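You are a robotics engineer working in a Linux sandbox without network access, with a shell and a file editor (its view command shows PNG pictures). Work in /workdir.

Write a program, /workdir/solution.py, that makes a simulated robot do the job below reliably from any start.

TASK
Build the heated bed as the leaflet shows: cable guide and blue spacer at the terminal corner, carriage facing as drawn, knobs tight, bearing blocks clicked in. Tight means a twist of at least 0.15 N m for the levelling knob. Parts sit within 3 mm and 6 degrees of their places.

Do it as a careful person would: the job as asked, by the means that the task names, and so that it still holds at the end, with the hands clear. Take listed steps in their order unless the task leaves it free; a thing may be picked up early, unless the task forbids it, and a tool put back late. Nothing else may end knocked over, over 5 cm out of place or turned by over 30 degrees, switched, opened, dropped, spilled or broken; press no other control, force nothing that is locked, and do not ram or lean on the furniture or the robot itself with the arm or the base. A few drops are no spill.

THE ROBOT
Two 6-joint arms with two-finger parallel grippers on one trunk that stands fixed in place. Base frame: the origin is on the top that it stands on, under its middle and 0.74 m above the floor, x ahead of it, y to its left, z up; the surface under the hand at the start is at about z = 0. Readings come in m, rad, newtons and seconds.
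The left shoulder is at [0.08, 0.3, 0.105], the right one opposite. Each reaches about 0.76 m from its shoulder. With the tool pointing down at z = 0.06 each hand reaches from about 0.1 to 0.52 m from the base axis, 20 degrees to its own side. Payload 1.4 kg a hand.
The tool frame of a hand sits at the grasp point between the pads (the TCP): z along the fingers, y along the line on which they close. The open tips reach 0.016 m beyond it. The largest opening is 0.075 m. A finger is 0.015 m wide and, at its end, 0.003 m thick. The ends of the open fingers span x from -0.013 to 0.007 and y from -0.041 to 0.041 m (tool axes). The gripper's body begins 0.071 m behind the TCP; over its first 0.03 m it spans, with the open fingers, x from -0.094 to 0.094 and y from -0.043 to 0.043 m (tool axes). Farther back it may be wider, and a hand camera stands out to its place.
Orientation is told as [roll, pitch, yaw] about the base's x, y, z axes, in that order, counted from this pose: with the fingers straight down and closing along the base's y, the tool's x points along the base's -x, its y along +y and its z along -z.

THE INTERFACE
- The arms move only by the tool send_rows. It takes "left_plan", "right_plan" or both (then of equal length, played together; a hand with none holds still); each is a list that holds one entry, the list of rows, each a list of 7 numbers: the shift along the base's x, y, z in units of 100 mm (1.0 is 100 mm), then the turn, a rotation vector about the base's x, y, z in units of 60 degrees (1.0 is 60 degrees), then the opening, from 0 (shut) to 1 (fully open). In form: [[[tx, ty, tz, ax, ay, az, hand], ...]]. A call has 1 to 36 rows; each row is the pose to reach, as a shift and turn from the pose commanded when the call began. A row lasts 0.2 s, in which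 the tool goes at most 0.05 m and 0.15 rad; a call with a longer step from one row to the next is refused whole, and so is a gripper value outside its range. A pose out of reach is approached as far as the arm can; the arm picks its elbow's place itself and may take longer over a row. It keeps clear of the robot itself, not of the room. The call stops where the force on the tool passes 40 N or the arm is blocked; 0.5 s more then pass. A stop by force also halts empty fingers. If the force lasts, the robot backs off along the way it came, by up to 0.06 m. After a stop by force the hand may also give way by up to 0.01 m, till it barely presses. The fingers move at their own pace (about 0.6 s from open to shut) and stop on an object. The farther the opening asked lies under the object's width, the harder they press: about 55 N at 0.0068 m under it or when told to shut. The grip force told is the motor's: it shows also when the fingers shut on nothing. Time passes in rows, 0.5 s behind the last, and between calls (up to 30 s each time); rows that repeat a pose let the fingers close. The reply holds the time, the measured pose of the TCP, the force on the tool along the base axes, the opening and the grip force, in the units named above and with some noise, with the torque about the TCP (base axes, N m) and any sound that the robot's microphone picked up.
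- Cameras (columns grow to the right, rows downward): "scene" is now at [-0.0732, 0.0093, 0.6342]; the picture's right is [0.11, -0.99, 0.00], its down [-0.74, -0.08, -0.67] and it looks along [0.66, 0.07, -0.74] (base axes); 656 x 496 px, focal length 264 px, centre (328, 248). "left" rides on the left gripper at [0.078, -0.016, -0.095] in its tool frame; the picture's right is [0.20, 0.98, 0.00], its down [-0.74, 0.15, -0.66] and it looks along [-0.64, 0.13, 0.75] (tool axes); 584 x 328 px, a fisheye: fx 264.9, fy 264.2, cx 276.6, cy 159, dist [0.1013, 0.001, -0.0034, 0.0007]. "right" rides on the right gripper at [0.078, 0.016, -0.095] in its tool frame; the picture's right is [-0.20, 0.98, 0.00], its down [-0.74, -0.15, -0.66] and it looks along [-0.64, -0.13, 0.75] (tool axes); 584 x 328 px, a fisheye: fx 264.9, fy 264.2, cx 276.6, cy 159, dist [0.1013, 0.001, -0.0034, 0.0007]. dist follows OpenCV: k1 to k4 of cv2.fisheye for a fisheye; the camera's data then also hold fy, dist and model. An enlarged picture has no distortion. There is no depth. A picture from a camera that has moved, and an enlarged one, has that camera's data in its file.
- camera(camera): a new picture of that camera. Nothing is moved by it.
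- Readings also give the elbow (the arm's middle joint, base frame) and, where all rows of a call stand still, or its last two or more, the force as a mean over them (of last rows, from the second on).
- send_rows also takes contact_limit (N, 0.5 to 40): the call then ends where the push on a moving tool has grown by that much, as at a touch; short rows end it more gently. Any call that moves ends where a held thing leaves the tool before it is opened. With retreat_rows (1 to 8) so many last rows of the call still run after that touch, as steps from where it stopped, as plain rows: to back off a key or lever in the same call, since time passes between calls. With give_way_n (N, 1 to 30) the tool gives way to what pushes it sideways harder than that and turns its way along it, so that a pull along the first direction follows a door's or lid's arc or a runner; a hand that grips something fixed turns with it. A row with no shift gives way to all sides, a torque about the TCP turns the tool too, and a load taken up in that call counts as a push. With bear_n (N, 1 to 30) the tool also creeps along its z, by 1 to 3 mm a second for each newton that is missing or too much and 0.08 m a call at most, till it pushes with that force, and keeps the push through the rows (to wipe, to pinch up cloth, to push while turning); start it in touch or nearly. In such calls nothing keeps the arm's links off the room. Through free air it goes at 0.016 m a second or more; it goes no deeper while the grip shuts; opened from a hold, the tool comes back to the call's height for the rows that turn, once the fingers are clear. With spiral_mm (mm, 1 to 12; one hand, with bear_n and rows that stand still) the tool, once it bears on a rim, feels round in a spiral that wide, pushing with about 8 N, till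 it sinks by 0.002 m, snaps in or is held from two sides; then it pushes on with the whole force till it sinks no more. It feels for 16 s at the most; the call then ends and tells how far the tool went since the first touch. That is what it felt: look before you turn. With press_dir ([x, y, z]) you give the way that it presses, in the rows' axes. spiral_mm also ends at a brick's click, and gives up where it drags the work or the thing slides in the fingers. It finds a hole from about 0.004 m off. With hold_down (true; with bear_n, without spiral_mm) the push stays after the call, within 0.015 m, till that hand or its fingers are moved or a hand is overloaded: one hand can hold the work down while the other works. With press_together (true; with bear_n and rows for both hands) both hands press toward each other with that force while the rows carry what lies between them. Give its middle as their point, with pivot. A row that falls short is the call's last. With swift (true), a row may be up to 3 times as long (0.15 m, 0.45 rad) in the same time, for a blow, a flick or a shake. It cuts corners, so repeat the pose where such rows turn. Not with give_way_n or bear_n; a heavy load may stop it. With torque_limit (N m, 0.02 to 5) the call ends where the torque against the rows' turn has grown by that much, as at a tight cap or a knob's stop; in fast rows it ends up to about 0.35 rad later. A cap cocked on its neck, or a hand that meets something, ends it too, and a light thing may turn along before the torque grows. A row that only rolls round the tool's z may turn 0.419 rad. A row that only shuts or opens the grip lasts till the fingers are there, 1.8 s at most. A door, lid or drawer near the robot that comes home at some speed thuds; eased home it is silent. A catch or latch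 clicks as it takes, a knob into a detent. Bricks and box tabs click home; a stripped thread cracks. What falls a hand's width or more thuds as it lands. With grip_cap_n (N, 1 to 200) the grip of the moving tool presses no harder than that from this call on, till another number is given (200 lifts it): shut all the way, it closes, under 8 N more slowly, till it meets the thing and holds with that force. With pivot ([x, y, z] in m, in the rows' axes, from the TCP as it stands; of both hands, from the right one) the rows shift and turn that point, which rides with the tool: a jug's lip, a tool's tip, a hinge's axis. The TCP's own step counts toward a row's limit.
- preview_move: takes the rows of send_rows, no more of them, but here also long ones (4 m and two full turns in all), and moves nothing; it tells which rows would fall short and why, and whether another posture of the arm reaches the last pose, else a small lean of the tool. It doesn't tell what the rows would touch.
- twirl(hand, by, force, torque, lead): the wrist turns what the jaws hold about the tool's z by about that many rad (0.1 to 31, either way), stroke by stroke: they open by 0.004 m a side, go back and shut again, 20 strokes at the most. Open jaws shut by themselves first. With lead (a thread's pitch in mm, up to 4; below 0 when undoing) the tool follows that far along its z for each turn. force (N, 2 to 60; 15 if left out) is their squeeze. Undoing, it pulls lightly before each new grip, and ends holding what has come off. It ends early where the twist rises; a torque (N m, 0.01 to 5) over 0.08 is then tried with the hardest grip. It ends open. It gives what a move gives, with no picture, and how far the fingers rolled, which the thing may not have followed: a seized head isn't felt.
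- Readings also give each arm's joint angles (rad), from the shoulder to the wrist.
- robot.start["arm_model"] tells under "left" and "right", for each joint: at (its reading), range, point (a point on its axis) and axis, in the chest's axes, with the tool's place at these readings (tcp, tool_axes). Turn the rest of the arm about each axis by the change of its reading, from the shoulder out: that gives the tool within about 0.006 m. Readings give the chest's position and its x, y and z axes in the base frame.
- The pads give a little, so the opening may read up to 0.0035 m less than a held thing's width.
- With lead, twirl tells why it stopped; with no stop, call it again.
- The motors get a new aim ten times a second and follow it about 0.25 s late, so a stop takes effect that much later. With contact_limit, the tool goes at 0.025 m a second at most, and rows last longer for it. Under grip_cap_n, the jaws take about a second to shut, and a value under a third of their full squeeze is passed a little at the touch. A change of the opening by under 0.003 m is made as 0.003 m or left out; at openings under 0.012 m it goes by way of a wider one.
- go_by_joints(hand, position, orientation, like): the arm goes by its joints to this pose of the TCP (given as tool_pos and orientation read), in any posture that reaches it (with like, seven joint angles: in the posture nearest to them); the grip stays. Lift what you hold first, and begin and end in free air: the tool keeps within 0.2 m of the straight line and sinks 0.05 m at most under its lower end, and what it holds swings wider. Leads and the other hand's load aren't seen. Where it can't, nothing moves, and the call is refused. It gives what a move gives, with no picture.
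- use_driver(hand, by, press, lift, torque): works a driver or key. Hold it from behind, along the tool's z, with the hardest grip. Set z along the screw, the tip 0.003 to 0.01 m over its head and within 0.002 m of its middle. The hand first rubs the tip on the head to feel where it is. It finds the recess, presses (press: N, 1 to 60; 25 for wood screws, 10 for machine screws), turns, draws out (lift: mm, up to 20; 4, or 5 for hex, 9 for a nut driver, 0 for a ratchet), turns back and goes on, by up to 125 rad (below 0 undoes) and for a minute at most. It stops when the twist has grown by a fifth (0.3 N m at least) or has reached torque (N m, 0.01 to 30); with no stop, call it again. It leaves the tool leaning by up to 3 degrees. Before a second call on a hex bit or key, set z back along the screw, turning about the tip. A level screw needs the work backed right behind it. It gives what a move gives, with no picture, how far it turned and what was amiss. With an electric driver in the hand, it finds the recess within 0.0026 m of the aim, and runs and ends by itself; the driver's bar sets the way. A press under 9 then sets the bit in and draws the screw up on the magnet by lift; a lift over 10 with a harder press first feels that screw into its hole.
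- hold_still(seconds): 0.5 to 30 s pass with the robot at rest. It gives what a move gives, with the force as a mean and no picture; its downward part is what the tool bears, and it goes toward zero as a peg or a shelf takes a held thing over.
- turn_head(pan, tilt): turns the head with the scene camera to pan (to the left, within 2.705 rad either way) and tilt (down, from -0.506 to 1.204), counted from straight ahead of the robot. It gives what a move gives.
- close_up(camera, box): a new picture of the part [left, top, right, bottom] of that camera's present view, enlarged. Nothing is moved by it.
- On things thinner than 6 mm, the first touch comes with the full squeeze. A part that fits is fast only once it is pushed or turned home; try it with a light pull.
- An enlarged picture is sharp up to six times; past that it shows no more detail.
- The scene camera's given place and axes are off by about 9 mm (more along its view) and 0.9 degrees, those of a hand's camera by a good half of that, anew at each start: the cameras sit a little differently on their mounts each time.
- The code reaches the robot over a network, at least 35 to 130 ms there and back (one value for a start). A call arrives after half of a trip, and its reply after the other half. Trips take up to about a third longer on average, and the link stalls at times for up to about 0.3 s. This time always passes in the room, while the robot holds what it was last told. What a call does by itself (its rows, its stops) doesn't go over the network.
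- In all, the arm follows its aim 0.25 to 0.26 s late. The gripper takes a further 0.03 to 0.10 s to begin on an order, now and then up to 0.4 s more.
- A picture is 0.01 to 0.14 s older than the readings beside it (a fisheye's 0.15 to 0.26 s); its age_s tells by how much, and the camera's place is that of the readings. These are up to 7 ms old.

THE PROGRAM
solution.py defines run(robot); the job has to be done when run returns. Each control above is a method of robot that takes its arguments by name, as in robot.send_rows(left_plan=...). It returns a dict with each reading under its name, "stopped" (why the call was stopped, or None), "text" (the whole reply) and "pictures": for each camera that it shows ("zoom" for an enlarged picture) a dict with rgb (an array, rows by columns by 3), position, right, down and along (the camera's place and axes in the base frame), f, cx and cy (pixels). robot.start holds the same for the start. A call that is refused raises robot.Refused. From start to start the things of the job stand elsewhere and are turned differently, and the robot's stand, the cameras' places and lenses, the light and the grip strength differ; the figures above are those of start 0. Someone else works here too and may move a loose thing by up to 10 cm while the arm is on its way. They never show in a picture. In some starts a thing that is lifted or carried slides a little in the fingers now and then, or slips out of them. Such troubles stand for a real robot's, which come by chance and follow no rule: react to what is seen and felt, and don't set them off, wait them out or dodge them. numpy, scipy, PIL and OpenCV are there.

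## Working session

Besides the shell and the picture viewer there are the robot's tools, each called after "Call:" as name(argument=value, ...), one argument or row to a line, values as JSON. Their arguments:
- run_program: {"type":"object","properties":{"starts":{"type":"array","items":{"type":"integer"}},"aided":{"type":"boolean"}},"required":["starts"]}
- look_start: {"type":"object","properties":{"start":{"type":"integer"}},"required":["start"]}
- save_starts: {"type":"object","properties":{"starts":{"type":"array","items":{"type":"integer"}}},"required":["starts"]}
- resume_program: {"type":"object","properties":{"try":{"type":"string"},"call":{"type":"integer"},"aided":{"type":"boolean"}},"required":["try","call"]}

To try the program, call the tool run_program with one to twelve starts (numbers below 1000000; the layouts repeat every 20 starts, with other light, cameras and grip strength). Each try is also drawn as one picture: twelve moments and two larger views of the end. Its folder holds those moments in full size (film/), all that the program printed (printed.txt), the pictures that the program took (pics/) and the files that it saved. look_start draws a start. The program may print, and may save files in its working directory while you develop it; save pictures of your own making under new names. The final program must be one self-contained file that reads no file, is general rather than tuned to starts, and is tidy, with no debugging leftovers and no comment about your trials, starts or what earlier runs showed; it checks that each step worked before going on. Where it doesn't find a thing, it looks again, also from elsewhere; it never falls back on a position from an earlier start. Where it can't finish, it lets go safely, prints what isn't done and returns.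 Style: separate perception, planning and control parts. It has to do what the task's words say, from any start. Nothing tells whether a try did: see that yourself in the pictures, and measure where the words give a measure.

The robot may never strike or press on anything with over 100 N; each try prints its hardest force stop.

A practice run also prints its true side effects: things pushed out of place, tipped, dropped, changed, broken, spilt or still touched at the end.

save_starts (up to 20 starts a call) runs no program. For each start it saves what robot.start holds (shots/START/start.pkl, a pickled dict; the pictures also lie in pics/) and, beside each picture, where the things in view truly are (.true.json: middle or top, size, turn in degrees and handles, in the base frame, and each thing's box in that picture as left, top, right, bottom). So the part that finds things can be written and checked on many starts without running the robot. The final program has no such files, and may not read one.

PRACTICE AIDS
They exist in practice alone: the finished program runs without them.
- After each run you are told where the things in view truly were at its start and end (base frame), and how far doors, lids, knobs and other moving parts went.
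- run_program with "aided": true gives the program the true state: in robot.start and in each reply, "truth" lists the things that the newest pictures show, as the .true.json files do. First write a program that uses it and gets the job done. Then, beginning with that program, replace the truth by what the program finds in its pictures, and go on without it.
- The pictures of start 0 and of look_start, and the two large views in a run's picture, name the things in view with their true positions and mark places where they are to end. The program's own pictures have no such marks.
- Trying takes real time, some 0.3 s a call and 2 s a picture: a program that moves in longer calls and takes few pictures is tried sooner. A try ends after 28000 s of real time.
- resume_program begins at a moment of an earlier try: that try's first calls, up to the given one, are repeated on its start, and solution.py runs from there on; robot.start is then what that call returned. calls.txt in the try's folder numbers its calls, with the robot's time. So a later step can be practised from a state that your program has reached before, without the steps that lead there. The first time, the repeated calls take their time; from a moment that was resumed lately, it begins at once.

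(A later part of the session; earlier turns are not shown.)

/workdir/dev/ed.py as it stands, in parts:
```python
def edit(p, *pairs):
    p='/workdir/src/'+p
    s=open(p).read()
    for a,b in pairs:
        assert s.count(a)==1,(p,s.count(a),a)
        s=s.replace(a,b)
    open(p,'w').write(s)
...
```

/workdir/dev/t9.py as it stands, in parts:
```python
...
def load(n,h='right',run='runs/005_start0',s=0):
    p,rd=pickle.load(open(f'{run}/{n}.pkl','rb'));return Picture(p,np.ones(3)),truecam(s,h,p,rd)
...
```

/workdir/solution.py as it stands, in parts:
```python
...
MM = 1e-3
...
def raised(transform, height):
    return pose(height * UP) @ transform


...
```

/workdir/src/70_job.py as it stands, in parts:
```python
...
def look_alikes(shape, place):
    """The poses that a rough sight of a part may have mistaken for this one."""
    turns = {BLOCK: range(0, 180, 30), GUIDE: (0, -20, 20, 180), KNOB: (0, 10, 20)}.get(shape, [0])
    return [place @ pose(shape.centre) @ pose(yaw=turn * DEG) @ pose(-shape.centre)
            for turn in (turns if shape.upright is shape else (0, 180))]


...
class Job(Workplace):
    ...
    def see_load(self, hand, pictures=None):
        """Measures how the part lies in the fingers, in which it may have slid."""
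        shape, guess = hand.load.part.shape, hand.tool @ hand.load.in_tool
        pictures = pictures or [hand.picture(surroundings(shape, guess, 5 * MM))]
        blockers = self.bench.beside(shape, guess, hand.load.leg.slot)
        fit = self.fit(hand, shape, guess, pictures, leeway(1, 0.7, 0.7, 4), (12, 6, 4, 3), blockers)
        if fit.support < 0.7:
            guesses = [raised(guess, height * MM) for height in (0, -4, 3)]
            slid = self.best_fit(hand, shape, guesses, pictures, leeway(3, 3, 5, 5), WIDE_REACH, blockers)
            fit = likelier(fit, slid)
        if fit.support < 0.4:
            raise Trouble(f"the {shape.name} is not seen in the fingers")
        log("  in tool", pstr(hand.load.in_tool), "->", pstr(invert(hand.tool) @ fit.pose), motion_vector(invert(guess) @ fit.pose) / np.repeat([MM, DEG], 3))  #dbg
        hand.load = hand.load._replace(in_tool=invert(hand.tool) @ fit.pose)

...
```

```bash
cd /workdir; cat src/50_plan.py
```

```text
class Cluster:
    """Solids packed for quick distance checks."""

    def __init__(self, solids):
        self.planes = np.vstack([solid.planes for solid in solids]).astype(np.float32)
        self.starts = np.cumsum([0] + [len(solid.planes) for solid in solids[:-1]])
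        self.corners = np.vstack([solid.corners for solid in solids])
        ends = np.vstack([solid.corners[solid.seams] for solid in solids])
        self.points = np.vstack([self.corners] + [ends[:, 0] + share * (ends[:, 1] - ends[:, 0])
                                                  for share in (0.2, 0.4, 0.6, 0.8)])

    def distance(self, points):
        heights = self.planes[:, :3] @ points.T.astype(np.float32) + self.planes[:, 3:]
        return np.maximum.reduceat(heights, self.starts).min()

    def clearance(self, place, room):
        """A lower bound of the gap between these solids, at a pose, and those of the room."""
        return min(room.distance(apply(place, self.points)), self.distance(apply(invert(place), room.corners)))


@lru_cache(maxsize=None)
def hand_body(arm, opening):
    return Cluster(fingers(opening) + arm.wrist)


def loaded_body(arm, opening, shape, in_tool):
    return Cluster(fingers(opening) + arm.wrist + placed(shape.rough, in_tool))


def slanted(length, width, yaws):
    """The width of a rectangle between fingers that close on it at each of the yaws."""
    return {yaw: length * abs(np.cos(yaw * DEG)) + width * abs(np.sin(yaw * DEG)) for yaw in yaws}


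def spans(shape, yaws):
    """The openings (mm) in which a shape fits between fingers centred on its origin, at each of the yaws."""
    return {yaw: 2 * abs(apply(pose(yaw=-yaw * DEG), shape.corners)[:, 1]).max() / MM for yaw in yaws}


# How a shape is taken: where the fingertips come, the yaws of the tool with the width across (mm), the squeeze (N).
# The spare yaws only serve to move a part to a better spot; they grip higher up, and reach past its corners.
# A part that yields is held too lightly, or too far from its hole, for the arm to feel that it has missed its stud.
Grip = namedtuple("Grip", "point widths spare squeeze yields", defaults=[False])
GRIPS = {
    GUIDE: Grip((0, 19.5, 5), {90: 18, -90: 18}, slanted(13, 18, range(-180, 180, 20)), 20, True),
    SHORT_SPACER: Grip((0, 0, 4), {0: 16}, {180: 16}, 4, True),
    TALL_SPACER: Grip((0, 0, 5.5), {0: 16}, {180: 16}, 4, True),
    CARRIAGE: Grip((0, 0, 11), {90: 16, -90: 16}, {}, 50),
    KNOB: Grip((0, 0, 3.5), {0: 40}, {180: 40}, 25),
    BLOCK: Grip((0, 0, 11), {0: 32, 90: 22}, slanted(32, 22, np.r_[-84:0:7, 7:90:7]), 40),
}
GRIPS.update({shape: Grip((0, 0, shape.waist / MM - 6), spans(shape, (0, 180)),
                          spans(shape, [yaw for yaw in range(-165, 180, 15) if yaw]), 15) for shape in TIPPED_SHAPES})
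TILTS = np.array([-35, -24, -12, 0, 8, 15, 22, 28, 35, 42, 50]) * DEG
# The tilts between which the gripper's slides and the camera keep clear of the table.
LOW_TILTS = (-35 * DEG, 45 * DEG)
TAKING_GAP, LEAVING_GAP = 14 * MM, 6 * MM
LOOK_HEIGHT, ENTRY_GAP = 40 * MM, 12 * MM
SWEEP_STEP, SWEEP_OPENING, MOST_ROLL = 7.5 * DEG, 54 * MM, 108 * DEG

Hold = namedtuple("Hold", "arm yaw tilt")
Stance = namedtuple("Stance", "merit hold place tool")
Leg = namedtuple("Leg", "part take leave slot")
Sweep = namedtuple("Sweep", "merit hold tools")


def is_spare(shape, hold):
    return hold.yaw in GRIPS[shape].spare


def grasp_offset(shape, hold):
    """The tool's pose in the frame of the part that it holds."""
    lean, spare = np.sin(hold.tilt), is_spare(shape, hold)
    tip = GRIPS[shape].point + apply(pose(yaw=hold.yaw * DEG), [8 * lean * spare, 0, 5.5 * abs(lean) + 2.5 * spare])
    return tool_pose(tip * MM, hold.yaw * DEG, hold.tilt) @ pose([-0.5 * MM, 0, -FINGER_TIP])


def grip_width(shape, hold):
    return {**GRIPS[shape].widths, **GRIPS[shape].spare}[hold.yaw] * MM


def twins(shape, place):
    """The poses in which a shape looks the same as in this one."""
    return np.array([place @ pose(yaw=yaw) for yaw in np.arange(0, 2 * np.pi - 0.01, shape.period or 15 * DEG)])


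class Planner:
    """Chooses hands, grasps and ways.

    permits(arm, joints) asks the robot whether it can take these postures;
    failed lists the stances in which something went wrong.
    """

    def __init__(self, bench, arms, permits):
        self.bench, self.arms, self.permits = bench, arms, permits
        self.failed = []

    def obstacles(self, *without):
        turrets = [solid for arm in self.arms for solid in placed(TURRET, arm.base @ pose(arm.foot))]
        return self.bench.solids(*without) + placed(MAST, self.arms[0].base) + turrets

    def room(self, *without, near=None):
        solids = self.obstacles(*without)
        if near is not None:
            solids.sort(key=lambda solid: solid.distance(near))
            solids = solids[:1] + [solid for solid in solids[1:] if solid.distance(near) < 0.17]
        return Cluster(solids)

    def distrust(self, arm, tools):
        """How often something went wrong in poses like each of these."""
        return sum((np.linalg.norm(tools[:, :3, 3] - stance.tool[:3, 3], axis=1) < 0.02)
                   & (np.linalg.norm(tools[:, :3, :3] - stance.tool[:3, :3], axis=(1, 2)) < 0.3)
                   for stance in self.failed if stance.hold.arm is arm) + np.zeros(len(tools))

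    def ease(self, shape, hold, places, rise):
        """The merit of having the part at each place in this hold, -inf where the arm can't lift it by rise."""
        tools = places @ grasp_offset(shape, hold)
        joints, room = hold.arm.solve(tools)
        room = np.minimum(room, hold.arm.solve(raised(tools, rise), joints)[1])
        merit = np.minimum(room, 0.3) / 0.3 - 0.2 * abs(joints[:, 5]) - 1.5 * abs(hold.tilt - 10 * DEG)
        merit -= 1.5 * is_spare(shape, hold) + self.distrust(hold.arm, tools)
        return np.where(room > JOINT_MARGIN, merit, -np.inf)

    def stances(self, shape, hold, places, gap, rise, room):
        """The best few ways to have the part at one of the places in this hold, the best first."""
        if ground_gap(places[0], pose(hold.arm.foot)) > 0.72:
            return []
        merits = self.ease(shape, hold, places, rise)
        body, found = hand_body(hold.arm, grip_width(shape, hold) + gap), []
        behind_tips = body.corners[body.corners[:, 2] < 0]
        for index in np.argsort(-merits)[:np.isfinite(merits).sum()]:
            if len(found) >= 3 and found[2].merit >= merits[index]:
                break
            tool = places[index] @ grasp_offset(shape, hold)
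            clearance = min(body.clearance(tool, room), body.clearance(raised(tool, rise), room),
                            apply(tool, behind_tips)[:, 2].min())
            if clearance > 1.5 * MM:
                found.append(Stance(merits[index] - 2 * ramp(clearance, 8 * MM, 0), hold, places[index], tool))
                found.sort(key=lambda stance: -stance.merit)
        return found

    def holds(self, shape, spare=False):
        yaws = GRIPS[shape].spare if spare else GRIPS[shape].widths
        return [Hold(arm, yaw, tilt) for arm in self.arms for yaw in yaws for tilt in TILTS]

    def takes(self, part, holds, places):
        """The ways to take a part in the holds, as one of the twins of its pose."""
        room = self.room(part, near=part.pose[:3, 3])
        return [stance for hold in holds
                for stance in self.stances(part.shape, hold, places, TAKING_GAP, LOOK_HEIGHT / 2, room)]

    def mountings(self, slot, *moved):
        """The ways to have a part in its slot once some loose parts are moved, with the tool near upright if it can."""
        seat = self.bench.bed @ slot.seat
        room = self.room(slot, *moved, near=seat[:3, 3])
        stances = [stance for hold in self.holds(slot.shape) for stance in
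                   self.stances(slot.shape, hold, twins(slot.shape, seat), LEAVING_GAP, slot.entry + ENTRY_GAP, room)]
        return [stance for stance in stances if abs(stance.hold.tilt) < 30 * DEG] or stances

    def rightings(self, part):
        """The ways to have a tipped part on a free spot, turned back so far that it settles on its next face."""
        stances, spots = [], self.free_spots(part)
        for hold in self.holds(part.shape):
            turn = hold.tilt - LOW_TILTS[0] if hold.yaw else LOW_TILTS[1] - hold.tilt
            if turn < 60 * DEG:
                continue
            back = turned([0, -turn, 0])
            back = raised(back, -apply(back, part.shape.corners)[:, 2].min())
            found = []
            for spot in spots[np.linalg.norm(spots - hold.arm.foot, axis=1) < 0.5][:40:4]:
                places = np.array([pose(spot, yaw * DEG) @ back for yaw in range(0, 360, 30)])
                found += self.stances(part.shape, hold, places, TAKING_GAP, LOOK_HEIGHT, self.room(part, near=spot))[:1]
            stances += [stance._replace(merit=stance.merit + 4 * (turn - 80 * DEG)) for stance in found]
        return stances

    def way_to_body(self, point):
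        """The level way from a point to the nearest of the turrets and the mast."""
        ways = (np.array([arm.foot for arm in self.arms] + [np.zeros(3)]) - point) * [1, 1, 0]
        return ways[np.argmin(np.linalg.norm(ways, axis=1))]

    def near_body(self, point, postures):
        return np.linalg.norm(self.way_to_body(point)) < 0.24 or abs(postures[:, 0]).max() > 70 * DEG

    def allowed(self, stance, verdicts):
        """Whether the robot's own guard lets the arm take a stance; it is only asked near the robot's body."""
        key = id(stance)
        if key not in verdicts:
            arm, tool = stance.hold.arm, stance.tool
            astray = pose(unit(self.way_to_body(tool[:3, 3])) * 4 * MM - 8 * MM * UP) @ tool
            postures = arm.solve([raised(tool, LOOK_HEIGHT / 2), tool, astray])[0]
            verdicts[key] = not self.near_body(tool[:3, 3], postures) or self.permits(arm, postures)
        return verdicts[key]

    def first_allowed(self, choices):
        """Of (merit, stances, ...) tuples, the best one whose stances are all allowed."""
        verdicts = {}
        for choice in sorted(choices, key=lambda choice: -choice[0]):
            if len(verdicts) < 60 and all(self.allowed(stance, verdicts) for stance in choice[1]):
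                return choice
        return None

    def leg(self, parts, slot):
        """The next move of one of the parts, if any: to the slot if one of them is upright, else onto its feet."""
        in_way = [part for part in parts if ground_gap(part.pose, self.bench.bed @ slot.seat) < 2 * part.shape.radius]
        parts = in_way[:1] or parts
        upright = [part for part in parts if part.shape is slot.shape]
        leg = upright and self.leg_to(upright, self.mountings(slot, *in_way[:1]), slot)
        for part in parts:
            if not leg and part not in upright:
                leg = self.leg_to([part], self.rightings(part), None)
        return leg or None

    def leg_to(self, parts, leaves, slot):
        """A move of one of the parts to one of the stances, or else to a spot from which a hand can go on better."""
        def ways_to_take(spare):
            return [(part, take) for part in parts
                    for take in self.takes(part, self.holds(part.shape, spare), twins(part.shape, part.pose))]

        def direct(choices):
            best = self.first_allowed(choices)
            return best and Leg(best[2], *best[1], slot)

        best, takes = self.best_stance(leaves).merit, ways_to_take(False)
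        choices = [(take.merit + 1.5 * leave.merit - ground_gap(take.place, leave.place), (take, leave), part)
                   for part, take in takes for leave in leaves if take.hold == leave.hold]
        return (direct([choice for choice in choices if choice[0] > -4.5 and choice[1][1].merit > best - 1.1])
                or self.relay(takes + ways_to_take(True), [leave for leave in leaves if best - 1 < leave.merit <= best])
                or direct(choices))

    def amended(self, leg):
        """The leg for where its part has turned out to lie, or None if its hold does not serve there."""
        places = twins(leg.part.shape, leg.part.pose)
        nearest = np.argmin(np.linalg.norm(places - leg.take.place, axis=(1, 2)))
        for take in self.takes(leg.part, [leg.take.hold], places[[nearest]]):
            if take.merit > leg.take.merit - 1 and self.allowed(take, {}):
                return leg._replace(take=take)
        return None

    def best_stance(self, stances):
        best = self.first_allowed([(stance.merit, [stance]) for stance in stances])
        if not best:
            raise Trouble("no hand reaches the part's place")
        return best[1][0]

    def free_spots(self, part):
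        """Places on the table with room for the part: the nearest first, but those by the mast last."""
        solids = self.obstacles(part)
        spots = np.array([(x, y, 2 * MM) for x in np.arange(0.11, 0.5, 0.025) for y in np.arange(-0.45, 0.53, 0.025)])
        gaps = np.min([solid.distance(spots + height * UP) for solid in solids for height in (0, 0.02)], axis=0)
        spots = spots[gaps > part.shape.radius + (8 * MM if part.shape is CARRIAGE else 22 * MM)] * [1, 1, 0]
        by_mast = np.linalg.norm(spots, axis=1) < 0.19
        return spots[np.argsort(np.linalg.norm(spots - part.pose[:3, 3], axis=1) + by_mast)]

    def relay(self, takes, leaves):
        """A move to a free spot, at which one of the holds that serve the slot can take the part again."""
        choices = []
        leaves = sorted(leaves, key=lambda leave: -leave.merit)
        onwards = {leave.hold[:2]: leave for leave in reversed(leaves)}
        for arm in self.arms:
            first = self.first_allowed([(take.merit - ground_gap(take.place, leaves[0].place), [take], part)
                                        for part, take in takes if take.hold.arm is arm])
            if first:
                choices += [choice for onward in onwards.values()
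                            for choice in self.relay_spots(first[2], first[1][0], onward)]
        best = self.first_allowed(choices)
        return best and Leg(best[2], best[3], best[1][0], None)

    def relay_spots(self, part, take, onward):
        shape, spots = part.shape, self.free_spots(part)
        for hold in (take.hold, onward.hold):
            spots = spots[np.linalg.norm(spots - hold.arm.foot, axis=1) < 0.52]
        choices = []
        for spot in spots[:60:2]:
            places = np.array([pose(spot - apply(pose(yaw=yaw), shape.centre) * [1, 1, 0], yaw)
                               for yaw in np.arange(0, 360, 30) * DEG])
            merits, again = (self.ease(shape, stance.hold, places, LOOK_HEIGHT) for stance in (take, onward))
            turns = round(shape.period / (30 * DEG)) or 1
            merits += np.tile(again.reshape(-1, turns).max(0), 12 // turns)
            if np.isfinite(merits.max()):
                place, room = places[merits.argmax()], self.room(part, near=spot)
                pair = (self.stances(shape, take.hold, place[None], TAKING_GAP, LOOK_HEIGHT, room)[:1]
                        + self.stances(shape, onward.hold, twins(shape, place), TAKING_GAP, LOOK_HEIGHT, room)[:1])
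                if len(pair) == 2:
                    way = ground_gap(part.pose, place) + ground_gap(place, onward.place)
                    choices.append((sum(stance.merit for stance in (take, onward, *pair)) - 2 * way, pair, part, take))
            if len(choices) >= 8:
                break
        return choices

    def spot_for(self, part, take):
        """A stance in which a hand can set the part that it has taken on the table."""
        best = self.first_allowed(self.relay_spots(part, take, take))
        if not best:
            raise Trouble(f"no room to put the {part.shape.name} down")
        return best[1][0]

    def sweeps(self, place, hold, room):
        """The longest clockwise turn that a hand can give a knob, and its middle part."""
        tools = np.array([pose(yaw=-yaw) for yaw in np.arange(0, 2 * np.pi - 0.01, SWEEP_STEP)])
        tools = raised(tools @ grasp_offset(KNOB, hold), MM)
        joints, slack = hold.arm.solve(pose(place) @ tools)
        body, runs = hand_body(hold.arm, SWEEP_OPENING), [[]]
        free = (slack > JOINT_MARGIN) & (abs(joints[:, 5]) < MOST_ROLL)
        for index in np.roll(np.arange(len(tools)), -np.argmin(free)):
            if free[index] and body.clearance(pose(place) @ tools[index], room) > 2.5 * MM:
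                runs[-1].append(index)
            else:
                runs.append([])
        run = max(runs, key=len)
        return [Sweep(len(part) * SWEEP_STEP - 2 * np.ptp(joints[part, 1:3], axis=0).sum()
                      - self.distrust(hold.arm, pose(place) @ tools[part[:1]])[0], hold, tools[part])
                for part in (run, run[len(run) // 5:-(len(run) // 5)]) if len(part) > 6]

    def sweep(self, slot, place):
        """How to turn the knob of a slot: tool poses about it, far apart in yaw but close in the heavy joints."""
        room = self.room(slot, near=place)
        choices = [sweep for hold in self.holds(KNOB) if -15 * DEG < hold.tilt < 45 * DEG
                   for sweep in self.sweeps(place, hold, room)]
        for sweep in sorted(choices, key=lambda sweep: -sweep.merit):
            postures = sweep.hold.arm.solve(pose(place) @ sweep.tools)[0]
            if not self.near_body(place, postures) or self.permits(sweep.hold.arm, postures[::2]):
                return sweep
        raise Trouble(f"no hand has room to turn the {slot.name}")

    @staticmethod
    def lofted(arm, joints, body, height, radius=np.inf):
        """A posture near this one in which the hand is at least that high and at most that far out."""
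        tool = arm.true_tool(joints)
        out = (tool[:3, 3] - arm.foot) * [1, 1, 0]
        changes = sorted(product((0, 0.12, 0.25, 0.4), (0, 0.03, 0.07, 0.12, -0.04)),
                         key=lambda change: change[0] / 4 + abs(change[1]))
        tools = [advanced(tool, np.r_[-unit(out) * max(back, np.linalg.norm(out) - radius),
                                      lean * np.cross(unit(out), UP)]) for lean, back in changes]
        tools = [raised(tool, max(0, height - apply(tool, body.corners)[:, 2].min())) for tool in tools]
        postures, room = arm.solve(tools, joints)
        return postures[np.argmax(room > 0.03)] if room.max() > 0.03 else joints

    def ways(self, arm, start, goal, body):
        """Ways between two postures: first the low and direct ones, then ones by way of a random posture."""
        lofted = partial(self.lofted, arm, body=body)
        for radius, height in product((np.inf, 0.42, 0.28), (0.034, 0.046, 0.06, 0.08, 0.11)):
            ends = [lofted(joints, height=height, radius=radius) for joints in (start, goal)]
            yield [lofted(start, height=height), *ends, lofted(goal, height=height), goal]
        random = np.random.default_rng(0)
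        for _ in range(60):
            ends = [lofted(joints, height=random.uniform(0.045, 0.11)) for joints in (start, goal)]
            via = ends[0] + (ends[1] - ends[0]) * random.uniform(-0.2, 1.2, 6)
            via = np.clip(via + random.normal(0, [0.1, 0.2, 0.2, 0.1, 0, 0.4]), *(arm.limits + [0.1, -0.1]).T)
            yield [ends[0], lofted(via, height=0.06, radius=0.48), ends[1], goal]

    def route(self, arm, start, goal, body, without=None):
        """Waypoints of a way through free air, as low and as direct as the things around allow."""
        room = self.room(without)

        def clearance(joints):
            tool = arm.true_tool(joints)
            return min(body.clearance(tool, room), apply(tool, body.corners)[:, 2].min())

        wanted = min(14 * MM, clearance(start) - MM, clearance(goal) - MM)
        best = (-np.inf, None)
        for tried, path in enumerate(self.ways(arm, start, goal, body)):
            path = [b for a, b in zip([start] + path, path) if abs(b - a).max() > 1e-3] or [goal]
            gap = np.inf
            for a, b in zip([start] + path, path):
                for joints in np.linspace(a, b, 2 + int((abs(b - a) * [8, 6, 5, 3, 3, 2]).sum() * 2))[1:]:
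                    gap = min(gap, clearance(joints)) if gap > best[0] else gap
            best = max(best, (gap, path), key=lambda entry: entry[0])
            if best[0] >= (wanted if tried < 14 else min(wanted, 8 * MM)):
                break
        if best[0] < min(wanted, 2 * MM):
            raise Trouble("no clear way for the hand")
        return best[1]
```

```bash
cd /workdir; cat src/60_hand.py; cat src/35_bench.py
```

```text
# ----------------------------------------------------------------------------
# Control
# ----------------------------------------------------------------------------

FULL_OPENING = 75 * MM
ROW_SHIFT, ROW_TURN, MOST_ROWS = 40 * MM, 0.142, 36
TOUCH = 5.5
WIDE_VIEW = [70, 0, 490, 260]
# Half the backlash of each joint; the weight of the arm holds the second and third to one side.
PLAY = np.array([0.17, 0, 0, 0.08, 0.13, 0.15]) * DEG
# How far each motor trails its command through friction, and how much more for each metre of reach.
DRAG, DRAG_BY_REACH = np.array([[0.26, 0.27, 0.48, 0.58, 0.55, 0.38], [0, 1.25, 0, 0, 0, 0]]) * DEG


def read_pose(reading, side):
    rotation = Rotation.from_euler("xyz", reading[side + "_orientation"]).as_matrix()
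    return pose(reading[side + "_tool_pos"], rotation=rotation @ FINGERS_DOWN)


class Hand:
    """One arm with its gripper and camera, commanded in calibrated coordinates.

    Three sets of angles are kept: the aim that the motors were given, the motors
    as they read, and the joints, which follow the motors with some backlash.
    """

    def __init__(self, robot, side):
        self.robot, self.side = robot, side
        self.lens = {key: value for key, value in robot.start["pictures"][side].items() if key != "rgb"}
        mount = invert(read_pose(robot.start, side)) @ camera_pose(self.lens)
        self.arm = Arm(robot.start["arm_model"][side], np.array(robot.start["chest position"]), mount)
        self.gains = white_balance(robot.start["pictures"][side]["rgb"][:120, 150:420])
        self.opening, self.load, self.parked, self.snaps = FULL_OPENING, None, False, 0
        self.joints, self.sag = self.arm.home, np.zeros(6)
        self.note(robot.start)
        self.aim = self.motors

    def note(self, reply):
        """Takes in the readings of a reply."""
        self.reply = reply  #dbg
        self.snaps += "snap" in str(reply.get("heard"))
        self.width = reply[self.side + "_gripper_width"]
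        self.force = np.array(reply[self.side + "_contact_force"])
        self.twist = reply[self.side + "_ft_torque"][2]
        self.motors = np.array(reply[self.side + "_joint angles"])[JOINTS]
        self.sharpen(read_pose(reply, self.side))

    def sharpen(self, read_tool):
        """Refines the motors' rounded readings by the tool's read pose."""
        tool = self.arm.true_tool(self.motors) @ invert(self.arm.read_tool(self.motors)) @ read_tool
        self.motors = self.arm.solve(tool, self.motors)[0][0]
        self.joints = np.clip(self.joints, self.motors - PLAY, self.motors + PLAY)

    @property
    def tool(self):
        return self.arm.true_tool(self.joints)

    @property
    def camera(self):
        return self.tool @ self.arm.mount

    @property
    def tips(self):
        return apply(self.tool, FINGER_TIP * UP)

    def holds(self):
        """Whether the fingers are still on their load."""
        return bool(self.load) and self.width > 0.5 * self.load.width and self.opening == 0

    def own_solids(self):
        """The fingers in the camera's frame."""
        return placed(fingers(self.width), invert(self.arm.mount))

    def picture(self, points=None):
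        """The wide view, or a close-up of points on the bench, taken while the arm is at rest."""
        view = WIDE_VIEW if points is None else fisheye_box(self.lens, apply(invert(self.camera), points))
        for _ in range(3):
            before = self.tool
            picture = Picture(self.robot.close_up(camera=self.side, box=view)["pictures"]["zoom"], self.gains)
            self.sharpen(picture.read_pose @ invert(self.arm.read_mount))
            if np.linalg.norm(difference(self.tool, before)[:3]) < 0.4 * MM:
                break
        return picture

    def rows(self, aims):
        """The plan for a list of aims; its turns run on past half a turn without a jump."""
        start, rows, last = self.arm.read_tool(self.aim), [], np.zeros(3)
        for tool in self.arm.read_tool(np.array(aims)):
            shift, turn = np.split(difference(tool, start), 2)
            last = min(turn, turn - 2 * np.pi * unit(turn), key=lambda other: np.linalg.norm(other - last))
            rows.append(np.r_[shift / 0.1, last / (60 * DEG), self.opening / FULL_OPENING].tolist())
        return {self.side + "_plan": [rows]}

    def send(self, aims, **options):
        """Sends one row for each aim; returns why the call was stopped, if it was."""
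        try:
            reply = self.robot.send_rows(**self.rows(aims), **options)
        except self.robot.Refused as refusal:
            raise Trouble(f"the {self.side} hand's move was refused: {refusal}") from refusal
        self.note(reply)
        behind = difference(self.arm.read_tool(aims[-1]), self.arm.read_tool(self.motors))
        # Far behind its aim with nothing in the way, the arm has given that aim up.
        given_up = np.linalg.norm(behind * np.repeat([1, 0.2], 3)) > 0.12 and np.linalg.norm(self.force) < 14
        short = given_up or "out of reach" in reply["text"]
        stopped = reply["stopped"] or ("the arm fell short" if short else None)
        self.aim = self.motors if stopped else aims[-1]
        trace(self, aims, options)  #dbg
        return stopped

    def permits(self, postures):
        """Whether the robot would let the arm go through these postures."""
        ahead = np.r_[postures[0][0], self.arm.home[1:5], postures[0][5]]
        try:
            text = self.robot.preview_move(**self.rows([*np.linspace(self.aim, ahead, 4)[1:], *postures]))["text"]
        except self.robot.Refused:
            return False
        short = re.search(r"fall short: row ([\d, ]+)", text)
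        log("      preview", pstr(self.arm.true_tool(postures[-1])), text[:150])  #dbg
        return not short or max(map(int, re.findall(r"\d+", short[1]))) <= 3

    def drag(self, joints):
        return DRAG + DRAG_BY_REACH * ground_gap(self.arm.read_tool(joints), pose(self.arm.foot))

    def next_aim(self, aim, joints, target):
        """The aim that takes the joints on to a target.

        It leads each joint by its backlash and friction.  On a short way, where
        that lead is already there, the joint sticks and is pushed harder.
        """
        way, band = target - joints, PLAY + self.drag(target)
        sense, short = np.sign(way) * (abs(way) > 0.03 * DEG), abs(way).max() < 2.5 * DEG
        led = target + self.sag + sense * band * np.where(abs(way) < 0.5 * DEG, 0.8, 1)
        pushed = aim + 0.65 * way
        if short:
            return np.where(sense * (led - pushed) > 0, led, pushed)
        return np.where(sense, led, np.clip(pushed, led - band, led + band))

    def line(self, start, end, pace):
        """The aims, one for each row, on the way from one aim to another."""
        probe = self.arm.read_tool(np.linspace(start, end, 9))
        steps = np.array([difference(b, a) for a, b in zip(probe, probe[1:])])
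        longest = np.maximum(np.linalg.norm(steps[:, :3], axis=1) / ROW_SHIFT,
                             np.linalg.norm(steps[:, 3:], axis=1) / ROW_TURN).max()
        return list(np.linspace(start, end, 2 + int(8 * longest / pace))[1:])

    def follow(self, path, hold=0, pace=1.0, **options):
        """Moves along rows of joint angles; returns why it was stopped, if it was."""
        aims = [self.aim]
        for joints, target in zip([self.joints, *path], path):
            aims += self.line(aims[-1], self.next_aim(aims[-1], joints, target), pace)
        aims += aims[-1:] * hold
        for first in range(1, len(aims), MOST_ROWS):
            stopped = self.send(aims[first:first + MOST_ROWS], **options)
            if stopped:
                return stopped
        self.sag += 0.5 * (abs(target - joints) > 2 * DEG) * (target - self.joints)
        return None

    def move(self, path, **options):
        """Moves along rows of joint angles, where nothing should be met."""
        stopped = self.follow(path, **options)
        if stopped:
            raise Trouble(f"the {self.side} hand was stopped: {stopped}")

    def shift(self, change, **options):
        """Moves the tool by a shift and a turn."""
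        count = 1 + int(np.linalg.norm(change[:3]) / (25 * MM))
        tools = [advanced(self.tool, change * share) for share in np.arange(1, count + 1) / count]
        self.move(self.arm.postures(tools, self.joints), **options)

    def go(self, goal, **options):
        """Moves straight to a pose near by."""
        self.shift(difference(goal, self.tool), **options)

    def rise(self, height):
        """Lifts the fingertips straight up by most of the height; far out, the tool leans outward for it."""
        axis, tips = np.cross(unit((self.tool[:3, 3] - self.arm.foot) * [1, 1, 0]), UP), pose(FINGER_TIP * UP)
        goals = np.array([advanced(self.tool @ tips, np.r_[share * height * UP, lean * DEG * axis]) @ invert(tips)
                          for share in (1, 0.7) for lean in (0, 2, 4, 7, 10, 15, 20, -5, -10)])
        room = self.arm.solve(goals, self.joints)[1]
        goal = goals[np.argmax(room >= min(0.04, room.max()))]
        for _ in range(3):
            if difference(goal, self.tool)[2] > 4 * MM:
                self.go(goal)

    def centre(self, goal, tolerance, calls, points=FINGER_TIP * UP, slack=np.inf):
        """Brings points of the tool over their goals, and to within slack of their height; returns whether they are."""
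        for call in range(calls + 1):
            miss = difference(goal, self.tool)
            aside = np.linalg.norm((apply(goal, points) - apply(self.tool, points))[..., :2], axis=-1).max()
            if abs(miss[2]) < slack or miss[2] < 0 and self.force[2] > TOUCH:
                miss[2] = 0
            if aside < tolerance and not miss[2] or call == calls:
                return aside < tolerance and not miss[2]
            self.shift(miss)

    def lower(self, goal, step, push=TOUCH, play=0.0):
        """Sinks in steps to the goal, keeping over it within play; returns False if it meets something first."""
        for _ in range(40):
            miss = difference(goal, self.tool)
            if miss[2] > -0.7 * MM:
                return True
            if self.force[2] > push:
                break
            aside = miss[:2] - unit(miss[:2]) * min(play, np.linalg.norm(miss[:2]))
            self.shift(np.r_[aside, max(-step, min(miss[2], -1.5 * MM)), miss[3:]])
        return False

    def press(self, goal, push):
        """Presses down harder and harder, keeping the goal's bearing; returns whether something snapped in."""
        before = self.snaps
        for _ in range(30):
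            miss = difference(goal, self.tool)
            aside = miss[:2] - unit(miss[:2]) * min(MM, np.linalg.norm(miss[:2]))
            target = advanced(self.tool, np.r_[aside, -6 * MM, miss[3:]])
            stopped = self.send([self.aim + self.arm.postures(target, self.joints)[0] - self.joints])
            if stopped or self.snaps > before or self.force[2] > push:
                break
        self.relax()
        return self.snaps > before

    def relax(self):
        """Aims the motors at where they are, so that the tool presses on nothing."""
        self.send(self.line(self.aim, self.motors + self.sag, 0.6))

    def grip(self, opening, **options):
        """Sets the fingers' opening and waits for them."""
        self.opening = float(np.clip(opening, 0, FULL_OPENING))
        self.send([self.aim], **options)


class Head:
    """The scene camera; its error on the mount is taken from a sight of the bed."""

    def __init__(self, robot):
        self.robot, self.error, self.gains = robot, np.eye(4), None

    def turn(self, pan, tilt):
        self.robot.turn_head(pan=float(pan), tilt=float(tilt))

    def wide(self):
        data = self.robot.camera(camera="scene")["pictures"]["scene"]
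        if self.gains is None:
            plain = Picture(data, np.ones(3))
            cells = apply(invert(plain.read_pose), bench_grid())
            self.gains = white_balance(plain.colours(plain.pixels(cells))[plain.shows(cells)])
        return Picture(data, self.gains)

    def zoom(self, wide, middle, times):
        """A close-up around a pixel of the wide picture."""
        half = wide.size / times / 2
        middle = np.clip(middle, half, wide.size - half)
        view = [int(value) for value in np.r_[middle - half, middle + half]]
        return Picture(self.robot.close_up(camera="scene", box=view)["pictures"]["zoom"], self.gains)

    def camera(self, picture):
        return picture.read_pose @ self.error


class Part:
    """A loose part and where it was last seen."""

    def __init__(self, shape, place):
        self.shape, self.pose = shape, place


class Slot:
    """The place of a part.  Its seat is in the bed's frame; entry is the height over it at which the part engages."""

    def __init__(self, name, shape, seat, entry):
        self.name, self.shape, self.seat, self.entry = name, shape, seat, entry
        self.pressed_home = False


def make_slots():
    """The leaflet's steps, each a list of slots that may be filled in any order."""
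    def on_stud(name, shape, stud, height):
        return Slot(name, shape, pose(stud + height * UP), STUD_TOP - height)

    deck = BED_TOP + TALL_SPACER.height
    return [[on_stud("cable guide", GUIDE, STUDS[0], BED_TOP)],
            [on_stud("blue spacer", SHORT_SPACER, STUDS[0], deck - SHORT_SPACER.height)],
            [on_stud(f"orange spacer {k}", TALL_SPACER, STUDS[k], BED_TOP) for k in (1, 2, 3)],
            [on_stud("carriage", CARRIAGE, np.zeros(3), deck)],
            [on_stud(f"knob {k + 1}", KNOB, STUDS[k], deck + 3 * MM) for k in range(4)],
            [Slot(f"bearing block {k + 1}", BLOCK, pose(POCKETS[k] + deck * UP), POCKET_DEPTH) for k in range(3)]]


class Bench:
    """What is known of the things on the table; mounted has the slots that hold, or may hold, their part."""

    def __init__(self):
        self.bed = self.leaflet = None
        self.steps, self.loose, self.mounted = make_slots(), [], set()

    def parts(self, shape):
        return [part for part in self.loose if part.shape.upright is shape]

    def missing(self, shape):
        """How many parts of a shape are neither mounted nor known to lie about."""
        empty = sum(slot.shape is shape and slot not in self.mounted for step in self.steps for slot in step)
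        return max(0, empty - len(self.parts(shape)))

    def complete(self):
        return not any(map(self.missing, SMALL_SHAPES + (CARRIAGE,)))

    def is_mounted(self, shape, place):
        """Whether a part seen at a place is one that sits in a slot."""
        return any(ground_gap(place @ pose(shape.centre), self.bed @ slot.seat @ pose(slot.shape.centre))
                   < 0.7 * shape.radius for slot in self.mounted if slot.shape is shape.upright)

    def mounted_solids(self, bed, *without):
        return [solid for slot in self.mounted if slot not in without
                for solid in placed(slot.shape.rough, bed @ slot.seat)]

    def solids(self, *without):
        """The rough solids of everything on the table but some loose parts, or the parts in some slots."""
        solids = placed(BED.rough, self.bed) + self.mounted_solids(self.bed, *without)
        if self.leaflet is not None:
            solids.append(LEAFLET.moved(self.leaflet))
        return solids + [solid for part in self.loose if part not in without
                         for solid in placed(part.shape.rough, part.pose)]

    def beside(self, shape, place, without):
        """The solids that may hide a shape at a place: those near by, but for its own and any that run through it."""
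        return [solid for solid in self.solids(without) if 0 < solid.distance(apply(place, shape.centre)) < 0.15]

    def in_sight(self, eye, points):
        """Whether the eye sees the bench at these points, and not a drawing on the leaflet."""
        if self.leaflet is None:
            return on_bench(points)
        return on_bench(points) & ~LEAFLET.moved(self.leaflet).hides(eye, points, 6 * MM)

    def floors(self):
        """The slabs on which a dropped part may come to rest, the highest first."""
        slabs = placed(BED.rough[:2], self.bed)
        for place in ([part.pose for part in self.parts(CARRIAGE)]
                      + [self.bed @ slot.seat for slot in self.mounted if slot.shape is CARRIAGE]):
            slabs += placed(CARRIAGE.rough[:3], place)
        return sorted(slabs, key=lambda slab: -slab.centre[2])

    def floor_under(self, shape, eye, sight):
        """The height on which a part rests that is seen along a sight line, or None if no loose one can be there."""
        for slot in self.mounted:
            aside = np.cross(apply(self.bed @ slot.seat, shape.centre) - eye, unit(sight(0.0) - eye))
            if slot.shape is shape and np.linalg.norm(aside) < shape.radius:
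                return None
        for slab in self.floors():
            top = slab.corners[:, 2].max()
            if slab.distance(np.r_[sight(top + shape.centre[2])[:2], slab.centre[2]]) < 0:
                return top
        return 0.0 if self.in_sight(eye, sight(shape.centre[2])[None])[0] else None

    def update(self, picture, camera, blockers):
        """Brings the list of small loose parts up to date with a picture; returns the parts that it shows."""
        to_camera = invert(camera)
        fixed = placed(BED.raised[1:] + self.mounted_solids(np.eye(4)), to_camera @ self.bed)
        blockers = blockers + [solid for solid in fixed if solid.radius < 0.04]
        hidden = picture.cover(blockers) > 0
        shown = []
        for sighting in find_small_parts(picture, camera, blockers, self.floor_under):
            near = [part for part in self.parts(sighting.shape.upright)
                    if part not in shown and ground_gap(part.pose, sighting.pose) < 0.03]
            if not near:
                near = [Part(sighting.shape, sighting.pose)]
                self.loose += near
            shown.append(min(near, key=lambda part: ground_gap(part.pose, sighting.pose)))
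            shown[-1].shape, shown[-1].pose = sighting.shape, sighting.pose
        unexplained = picture.cover([part.shape.hull.moved(to_camera @ part.pose) for part in shown]) == 0
        for part in [part for part in self.loose if part not in shown and part.shape.colour]:
            hull = part.shape.hull.moved(to_camera @ part.pose)
            area = picture.cover([hull]) > 0
            if picture.shows(hull.corners).all() and area.sum() > 80 and hidden[area].mean() < 0.3:
                if (part.shape.colour(picture.rgb[area]) * unexplained[area]).mean() < 0.1:
                    self.loose.remove(part)
        return shown
```

```bash
cd /workdir; grep -n "LEAFLET" -r src | head; grep -n "def find_leaflet" -A22 src/30_find.py; cat dev/t31.py; ls shots | head -30; python3 - <<'E'
import json,glob
for s in (9,):
    for f in glob.glob(f'shots/{s}/pics/*scene*.true.json'):
        d=json.load(open(f))
        for t in (d if isinstance(d,list) else d.get('things',d)):
            print(t)
E
```

```text
src/35_bench.py:63:            solids.append(LEAFLET.moved(self.leaflet))
src/35_bench.py:75:        return on_bench(points) & ~LEAFLET.moved(self.leaflet).hides(eye, points, 6 * MM)
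src/10_models.py:231:LEAFLET = Solid(np.array([(x, y, z) for x, z in ((0, 0), (193, 0), (135, 265)) for y in (-210, 210)]) * MM)
115:def find_leaflet(surfaces):
116-    """The middle of the leaflet's lower edge, with x pointing behind it, or None."""
117-    place, share = match_plan(surfaces, leaflet_plan, 0.28, np.arange(-40, 41, 2) * DEG)
118-    return place if share > 0.4 else None
119-
120-
121-def match_blob(picture, camera, shape, blob, unknown, floor):
122-    """The pose on a floor in which a shape's silhouette overlaps a blob of pixels best."""
123-    rows, columns = np.nonzero(blob)
124-    middle = np.array([columns.mean(), rows.mean()])
125-    to_camera = invert(camera)
126-    span = int(1.5 * shape.radius * picture.f / apply(to_camera, picture.ground_point(camera, middle, 0.01))[2]) + 4
127-    window = picture.window(middle, span)
128-    blob, known, corner = blob[window.area], ~unknown[window.area], window.corner
129-    best = Sighting(shape, None, 0.0)
130-    for yaw in np.arange(0, shape.period or DEG, 15 * DEG):
131-        stance = pose(floor * UP, yaw)
132-        centre, aim = apply(stance, shape.centre), middle.copy()
133-        for _ in range(3):
134-            place = pose(picture.ground_point(camera, aim, centre[2]) - centre) @ stance
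135-            whole = window.cover(placed(shape.fillers + shape.solids, to_camera @ place)) > 0
136-            rows, columns = np.nonzero(whole & known)
137-            if len(rows) < 0.45 * whole.sum() or not len(rows):
from lib import *
for run,ck in (('058_start229','bearing_block_2'),('058_start249','bearing_block_2'),('056_start209','knob_4')):
    P=planner_of(run,ck);b=P.bench
    part=max(b.parts(BLOCK),key=lambda p:p.pose[0,3])
    print(run,'leaflet',pstr(b.leaflet),'block',pstr(part.pose))
    if run.endswith('229'): part.pose=pose([.6195,-.1403,0],4.7*DEG)
    if run.endswith('249'): part.pose=pose([.6075,-.149,0],5*DEG)
    room=P.room(part,near=part.pose[:3,3]);arm=P.arms[0]
    for yaw in (0,7,14,21,28,35,-7,-14):
        out=[]
        for t in (28,35,42,50):
            h=Hold(arm,yaw,t*DEG);pl=twins(BLOCK,part.pose);m=P.ease(BLOCK,h,pl,LOOK_HEIGHT/2);k=m.argmax();tool=pl[k]@grasp_offset(BLOCK,h)
            bd=hand_body(arm,grip_width(BLOCK,h)+TAKING_GAP);bt=bd.corners[bd.corners[:,2]<0]
            out.append('t%d m%.2f c%.1f c8 %.1f tab%.1f'%(t,m[k],bd.clearance(tool,room)/MM,hand_body(arm,grip_width(BLOCK,h)+8*MM).clearance(tool,room)/MM,apply(tool,bt)[:,2].min()/MM))
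        print('  ',yaw,' | '.join(out))
0
1
10
11
12
13
14
15
16
17
18
19
2
3
4
5
6
7
8
9
{'name': 'heated bed', 'centre': [0.386, 0.05, 0.017], 'size': [0.22, 0.22, 0.034], 'yaw': -80.0, 'tilt': 0, 'foot_top_z': [0.0, 0.034], 'box': [277, 237, 354, 302]}
{'name': 'cable guide', 'centre': [0.354, -0.176, 0.009], 'size': [0.018, 0.035, 0.017], 'yaw': -21.0, 'tilt': 0, 'foot_top_z': [0.0, 0.017], 'box': [379, 270, 391, 281]}
{'name': 'short spacer', 'centre': [0.254, -0.258, 0.007], 'size': [0.016, 0.015, 0.014], 'yaw': -115.0, 'tilt': 0, 'foot_top_z': [0.0, 0.014], 'box': [415, 303, 422, 310]}
{'name': 'tall spacer', 'centre': [0.184, -0.229, 0.009], 'size': [0.016, 0.015, 0.018], 'yaw': -9.0, 'tilt': 0, 'foot_top_z': [0.0, 0.018], 'box': [410, 326, 418, 334]}
{'name': 'tall spacer', 'centre': [0.441, -0.118, 0.009], 'size': [0.016, 0.015, 0.018], 'yaw': 100.0, 'tilt': 0, 'foot_top_z': [0.0, 0.018], 'box': [362, 250, 367, 257]}
{'name': 'tall spacer', 'centre': [0.329, -0.284, 0.009], 'size': [0.016, 0.015, 0.018], 'yaw': 69.0, 'tilt': 0, 'foot_top_z': [0.0, 0.018], 'box': [419, 280, 426, 287]}
{'name': 'bed carriage', 'centre': [0.333, 0.353, 0.014], 'size': [0.194, 0.194, 0.028], 'yaw': -91.0, 'tilt': 0, 'foot_top_z': [0.0, 0.028], 'box': [186, 252, 251, 308]}
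{'name': 'levelling knob', 'centre': [0.318, -0.39, 0.007], 'size': [0.04, 0.04, 0.013], 'yaw': -171.0, 'tilt': 0, 'foot_top_z': [0.0, 0.013], 'box': [451, 282, 466, 295]}
{'name': 'levelling knob', 'centre': [0.425, -0.171, 0.007], 'size': [0.04, 0.04, 0.013], 'yaw': -34.0, 'tilt': 0, 'foot_top_z': [0.0, 0.013], 'box': [375, 252, 388, 264]}
{'name': 'levelling knob', 'centre': [0.404, -0.263, 0.007], 'size': [0.04, 0.04, 0.013], 'yaw': 50.0, 'tilt': 0, 'foot_top_z': [0.0, 0.013], 'box': [404, 258, 418, 270]}
{'name': 'levelling knob', 'centre': [0.42, -0.334, 0.007], 'size': [0.04, 0.04, 0.013], 'yaw': -173.0, 'tilt': 0, 'foot_top_z': [0.0, 0.013], 'box': [425, 255, 438, 267]}
{'name': 'bearing block', 'centre': [0.621, -0.143, 0.013], 'size': [0.022, 0.032, 0.026], 'yaw': -174.0, 'tilt': 0, 'foot_top_z': [0.0, 0.026], 'box': [363, 212, 373, 220]}
{'name': 'bearing block', 'centre': [0.507, -0.236, 0.013], 'size': [0.022, 0.032, 0.026], 'yaw': 171.0, 'tilt': 0, 'foot_top_z': [0.0, 0.026], 'box': [392, 234, 403, 244]}
{'name': 'bearing block', 'centre': [0.475, -0.409, 0.013], 'size': [0.022, 0.032, 0.026], 'yaw': -65.0, 'tilt': 0, 'foot_top_z': [0.0, 0.026], 'box': [445, 244, 457, 254]}
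{'name': 'leaflet', 'centre': [0.644, 0.11, 0.133], 'size': [0.42, 0.193, 0.265], 'yaw': -95.0, 'tilt': 0, 'foot_top_z': [0.0, 0.265], 'box': [235, 134, 365, 235]}
```

```bash
cd /workdir/dev; cat > /tmp/e90.py <<'E'
from ed import *
edit('70_job.py',("""            guesses = [raised(guess, height * MM) for height in (0, -4, 3)]
""","""            guesses = [raised(guess, height * MM) for height in (-4, 3)] + look_alikes(shape, guess)
"""))
E
PYTHONPATH=$PYTHONPATH:. python3 /tmp/e90.py; cd ..; cat dev/x16.py | head -20; python3 dev/build.py dev/x16.py; python3 -c "import ast;ast.parse(open('solution.py').read())"; rm -rf src_059; cp -r src src_059; cat dev/sum.sh
```

```text
def run(robot):
    job = begin(robot)
    try:
        undone = job.build()
        job.leave()
        print("undone", undone)
        checkpoint(job, "end")
        verdict(job)
    except Exception:
        log(traceback.format_exc())
        print("failed")
2559 lines
#!/bin/bash
# sum.sh run : short summary of each try
for d in runs/$1*; do echo "$d: $(grep -c STALL $d/log.txt) stalls; $(grep -c relay $d/log.txt) relaylegs; $(grep CHECKPOINT $d/log.txt | tail -1)"; grep "TROUBLE" $d/log.txt | uniq -c | cut -c1-150; done
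```

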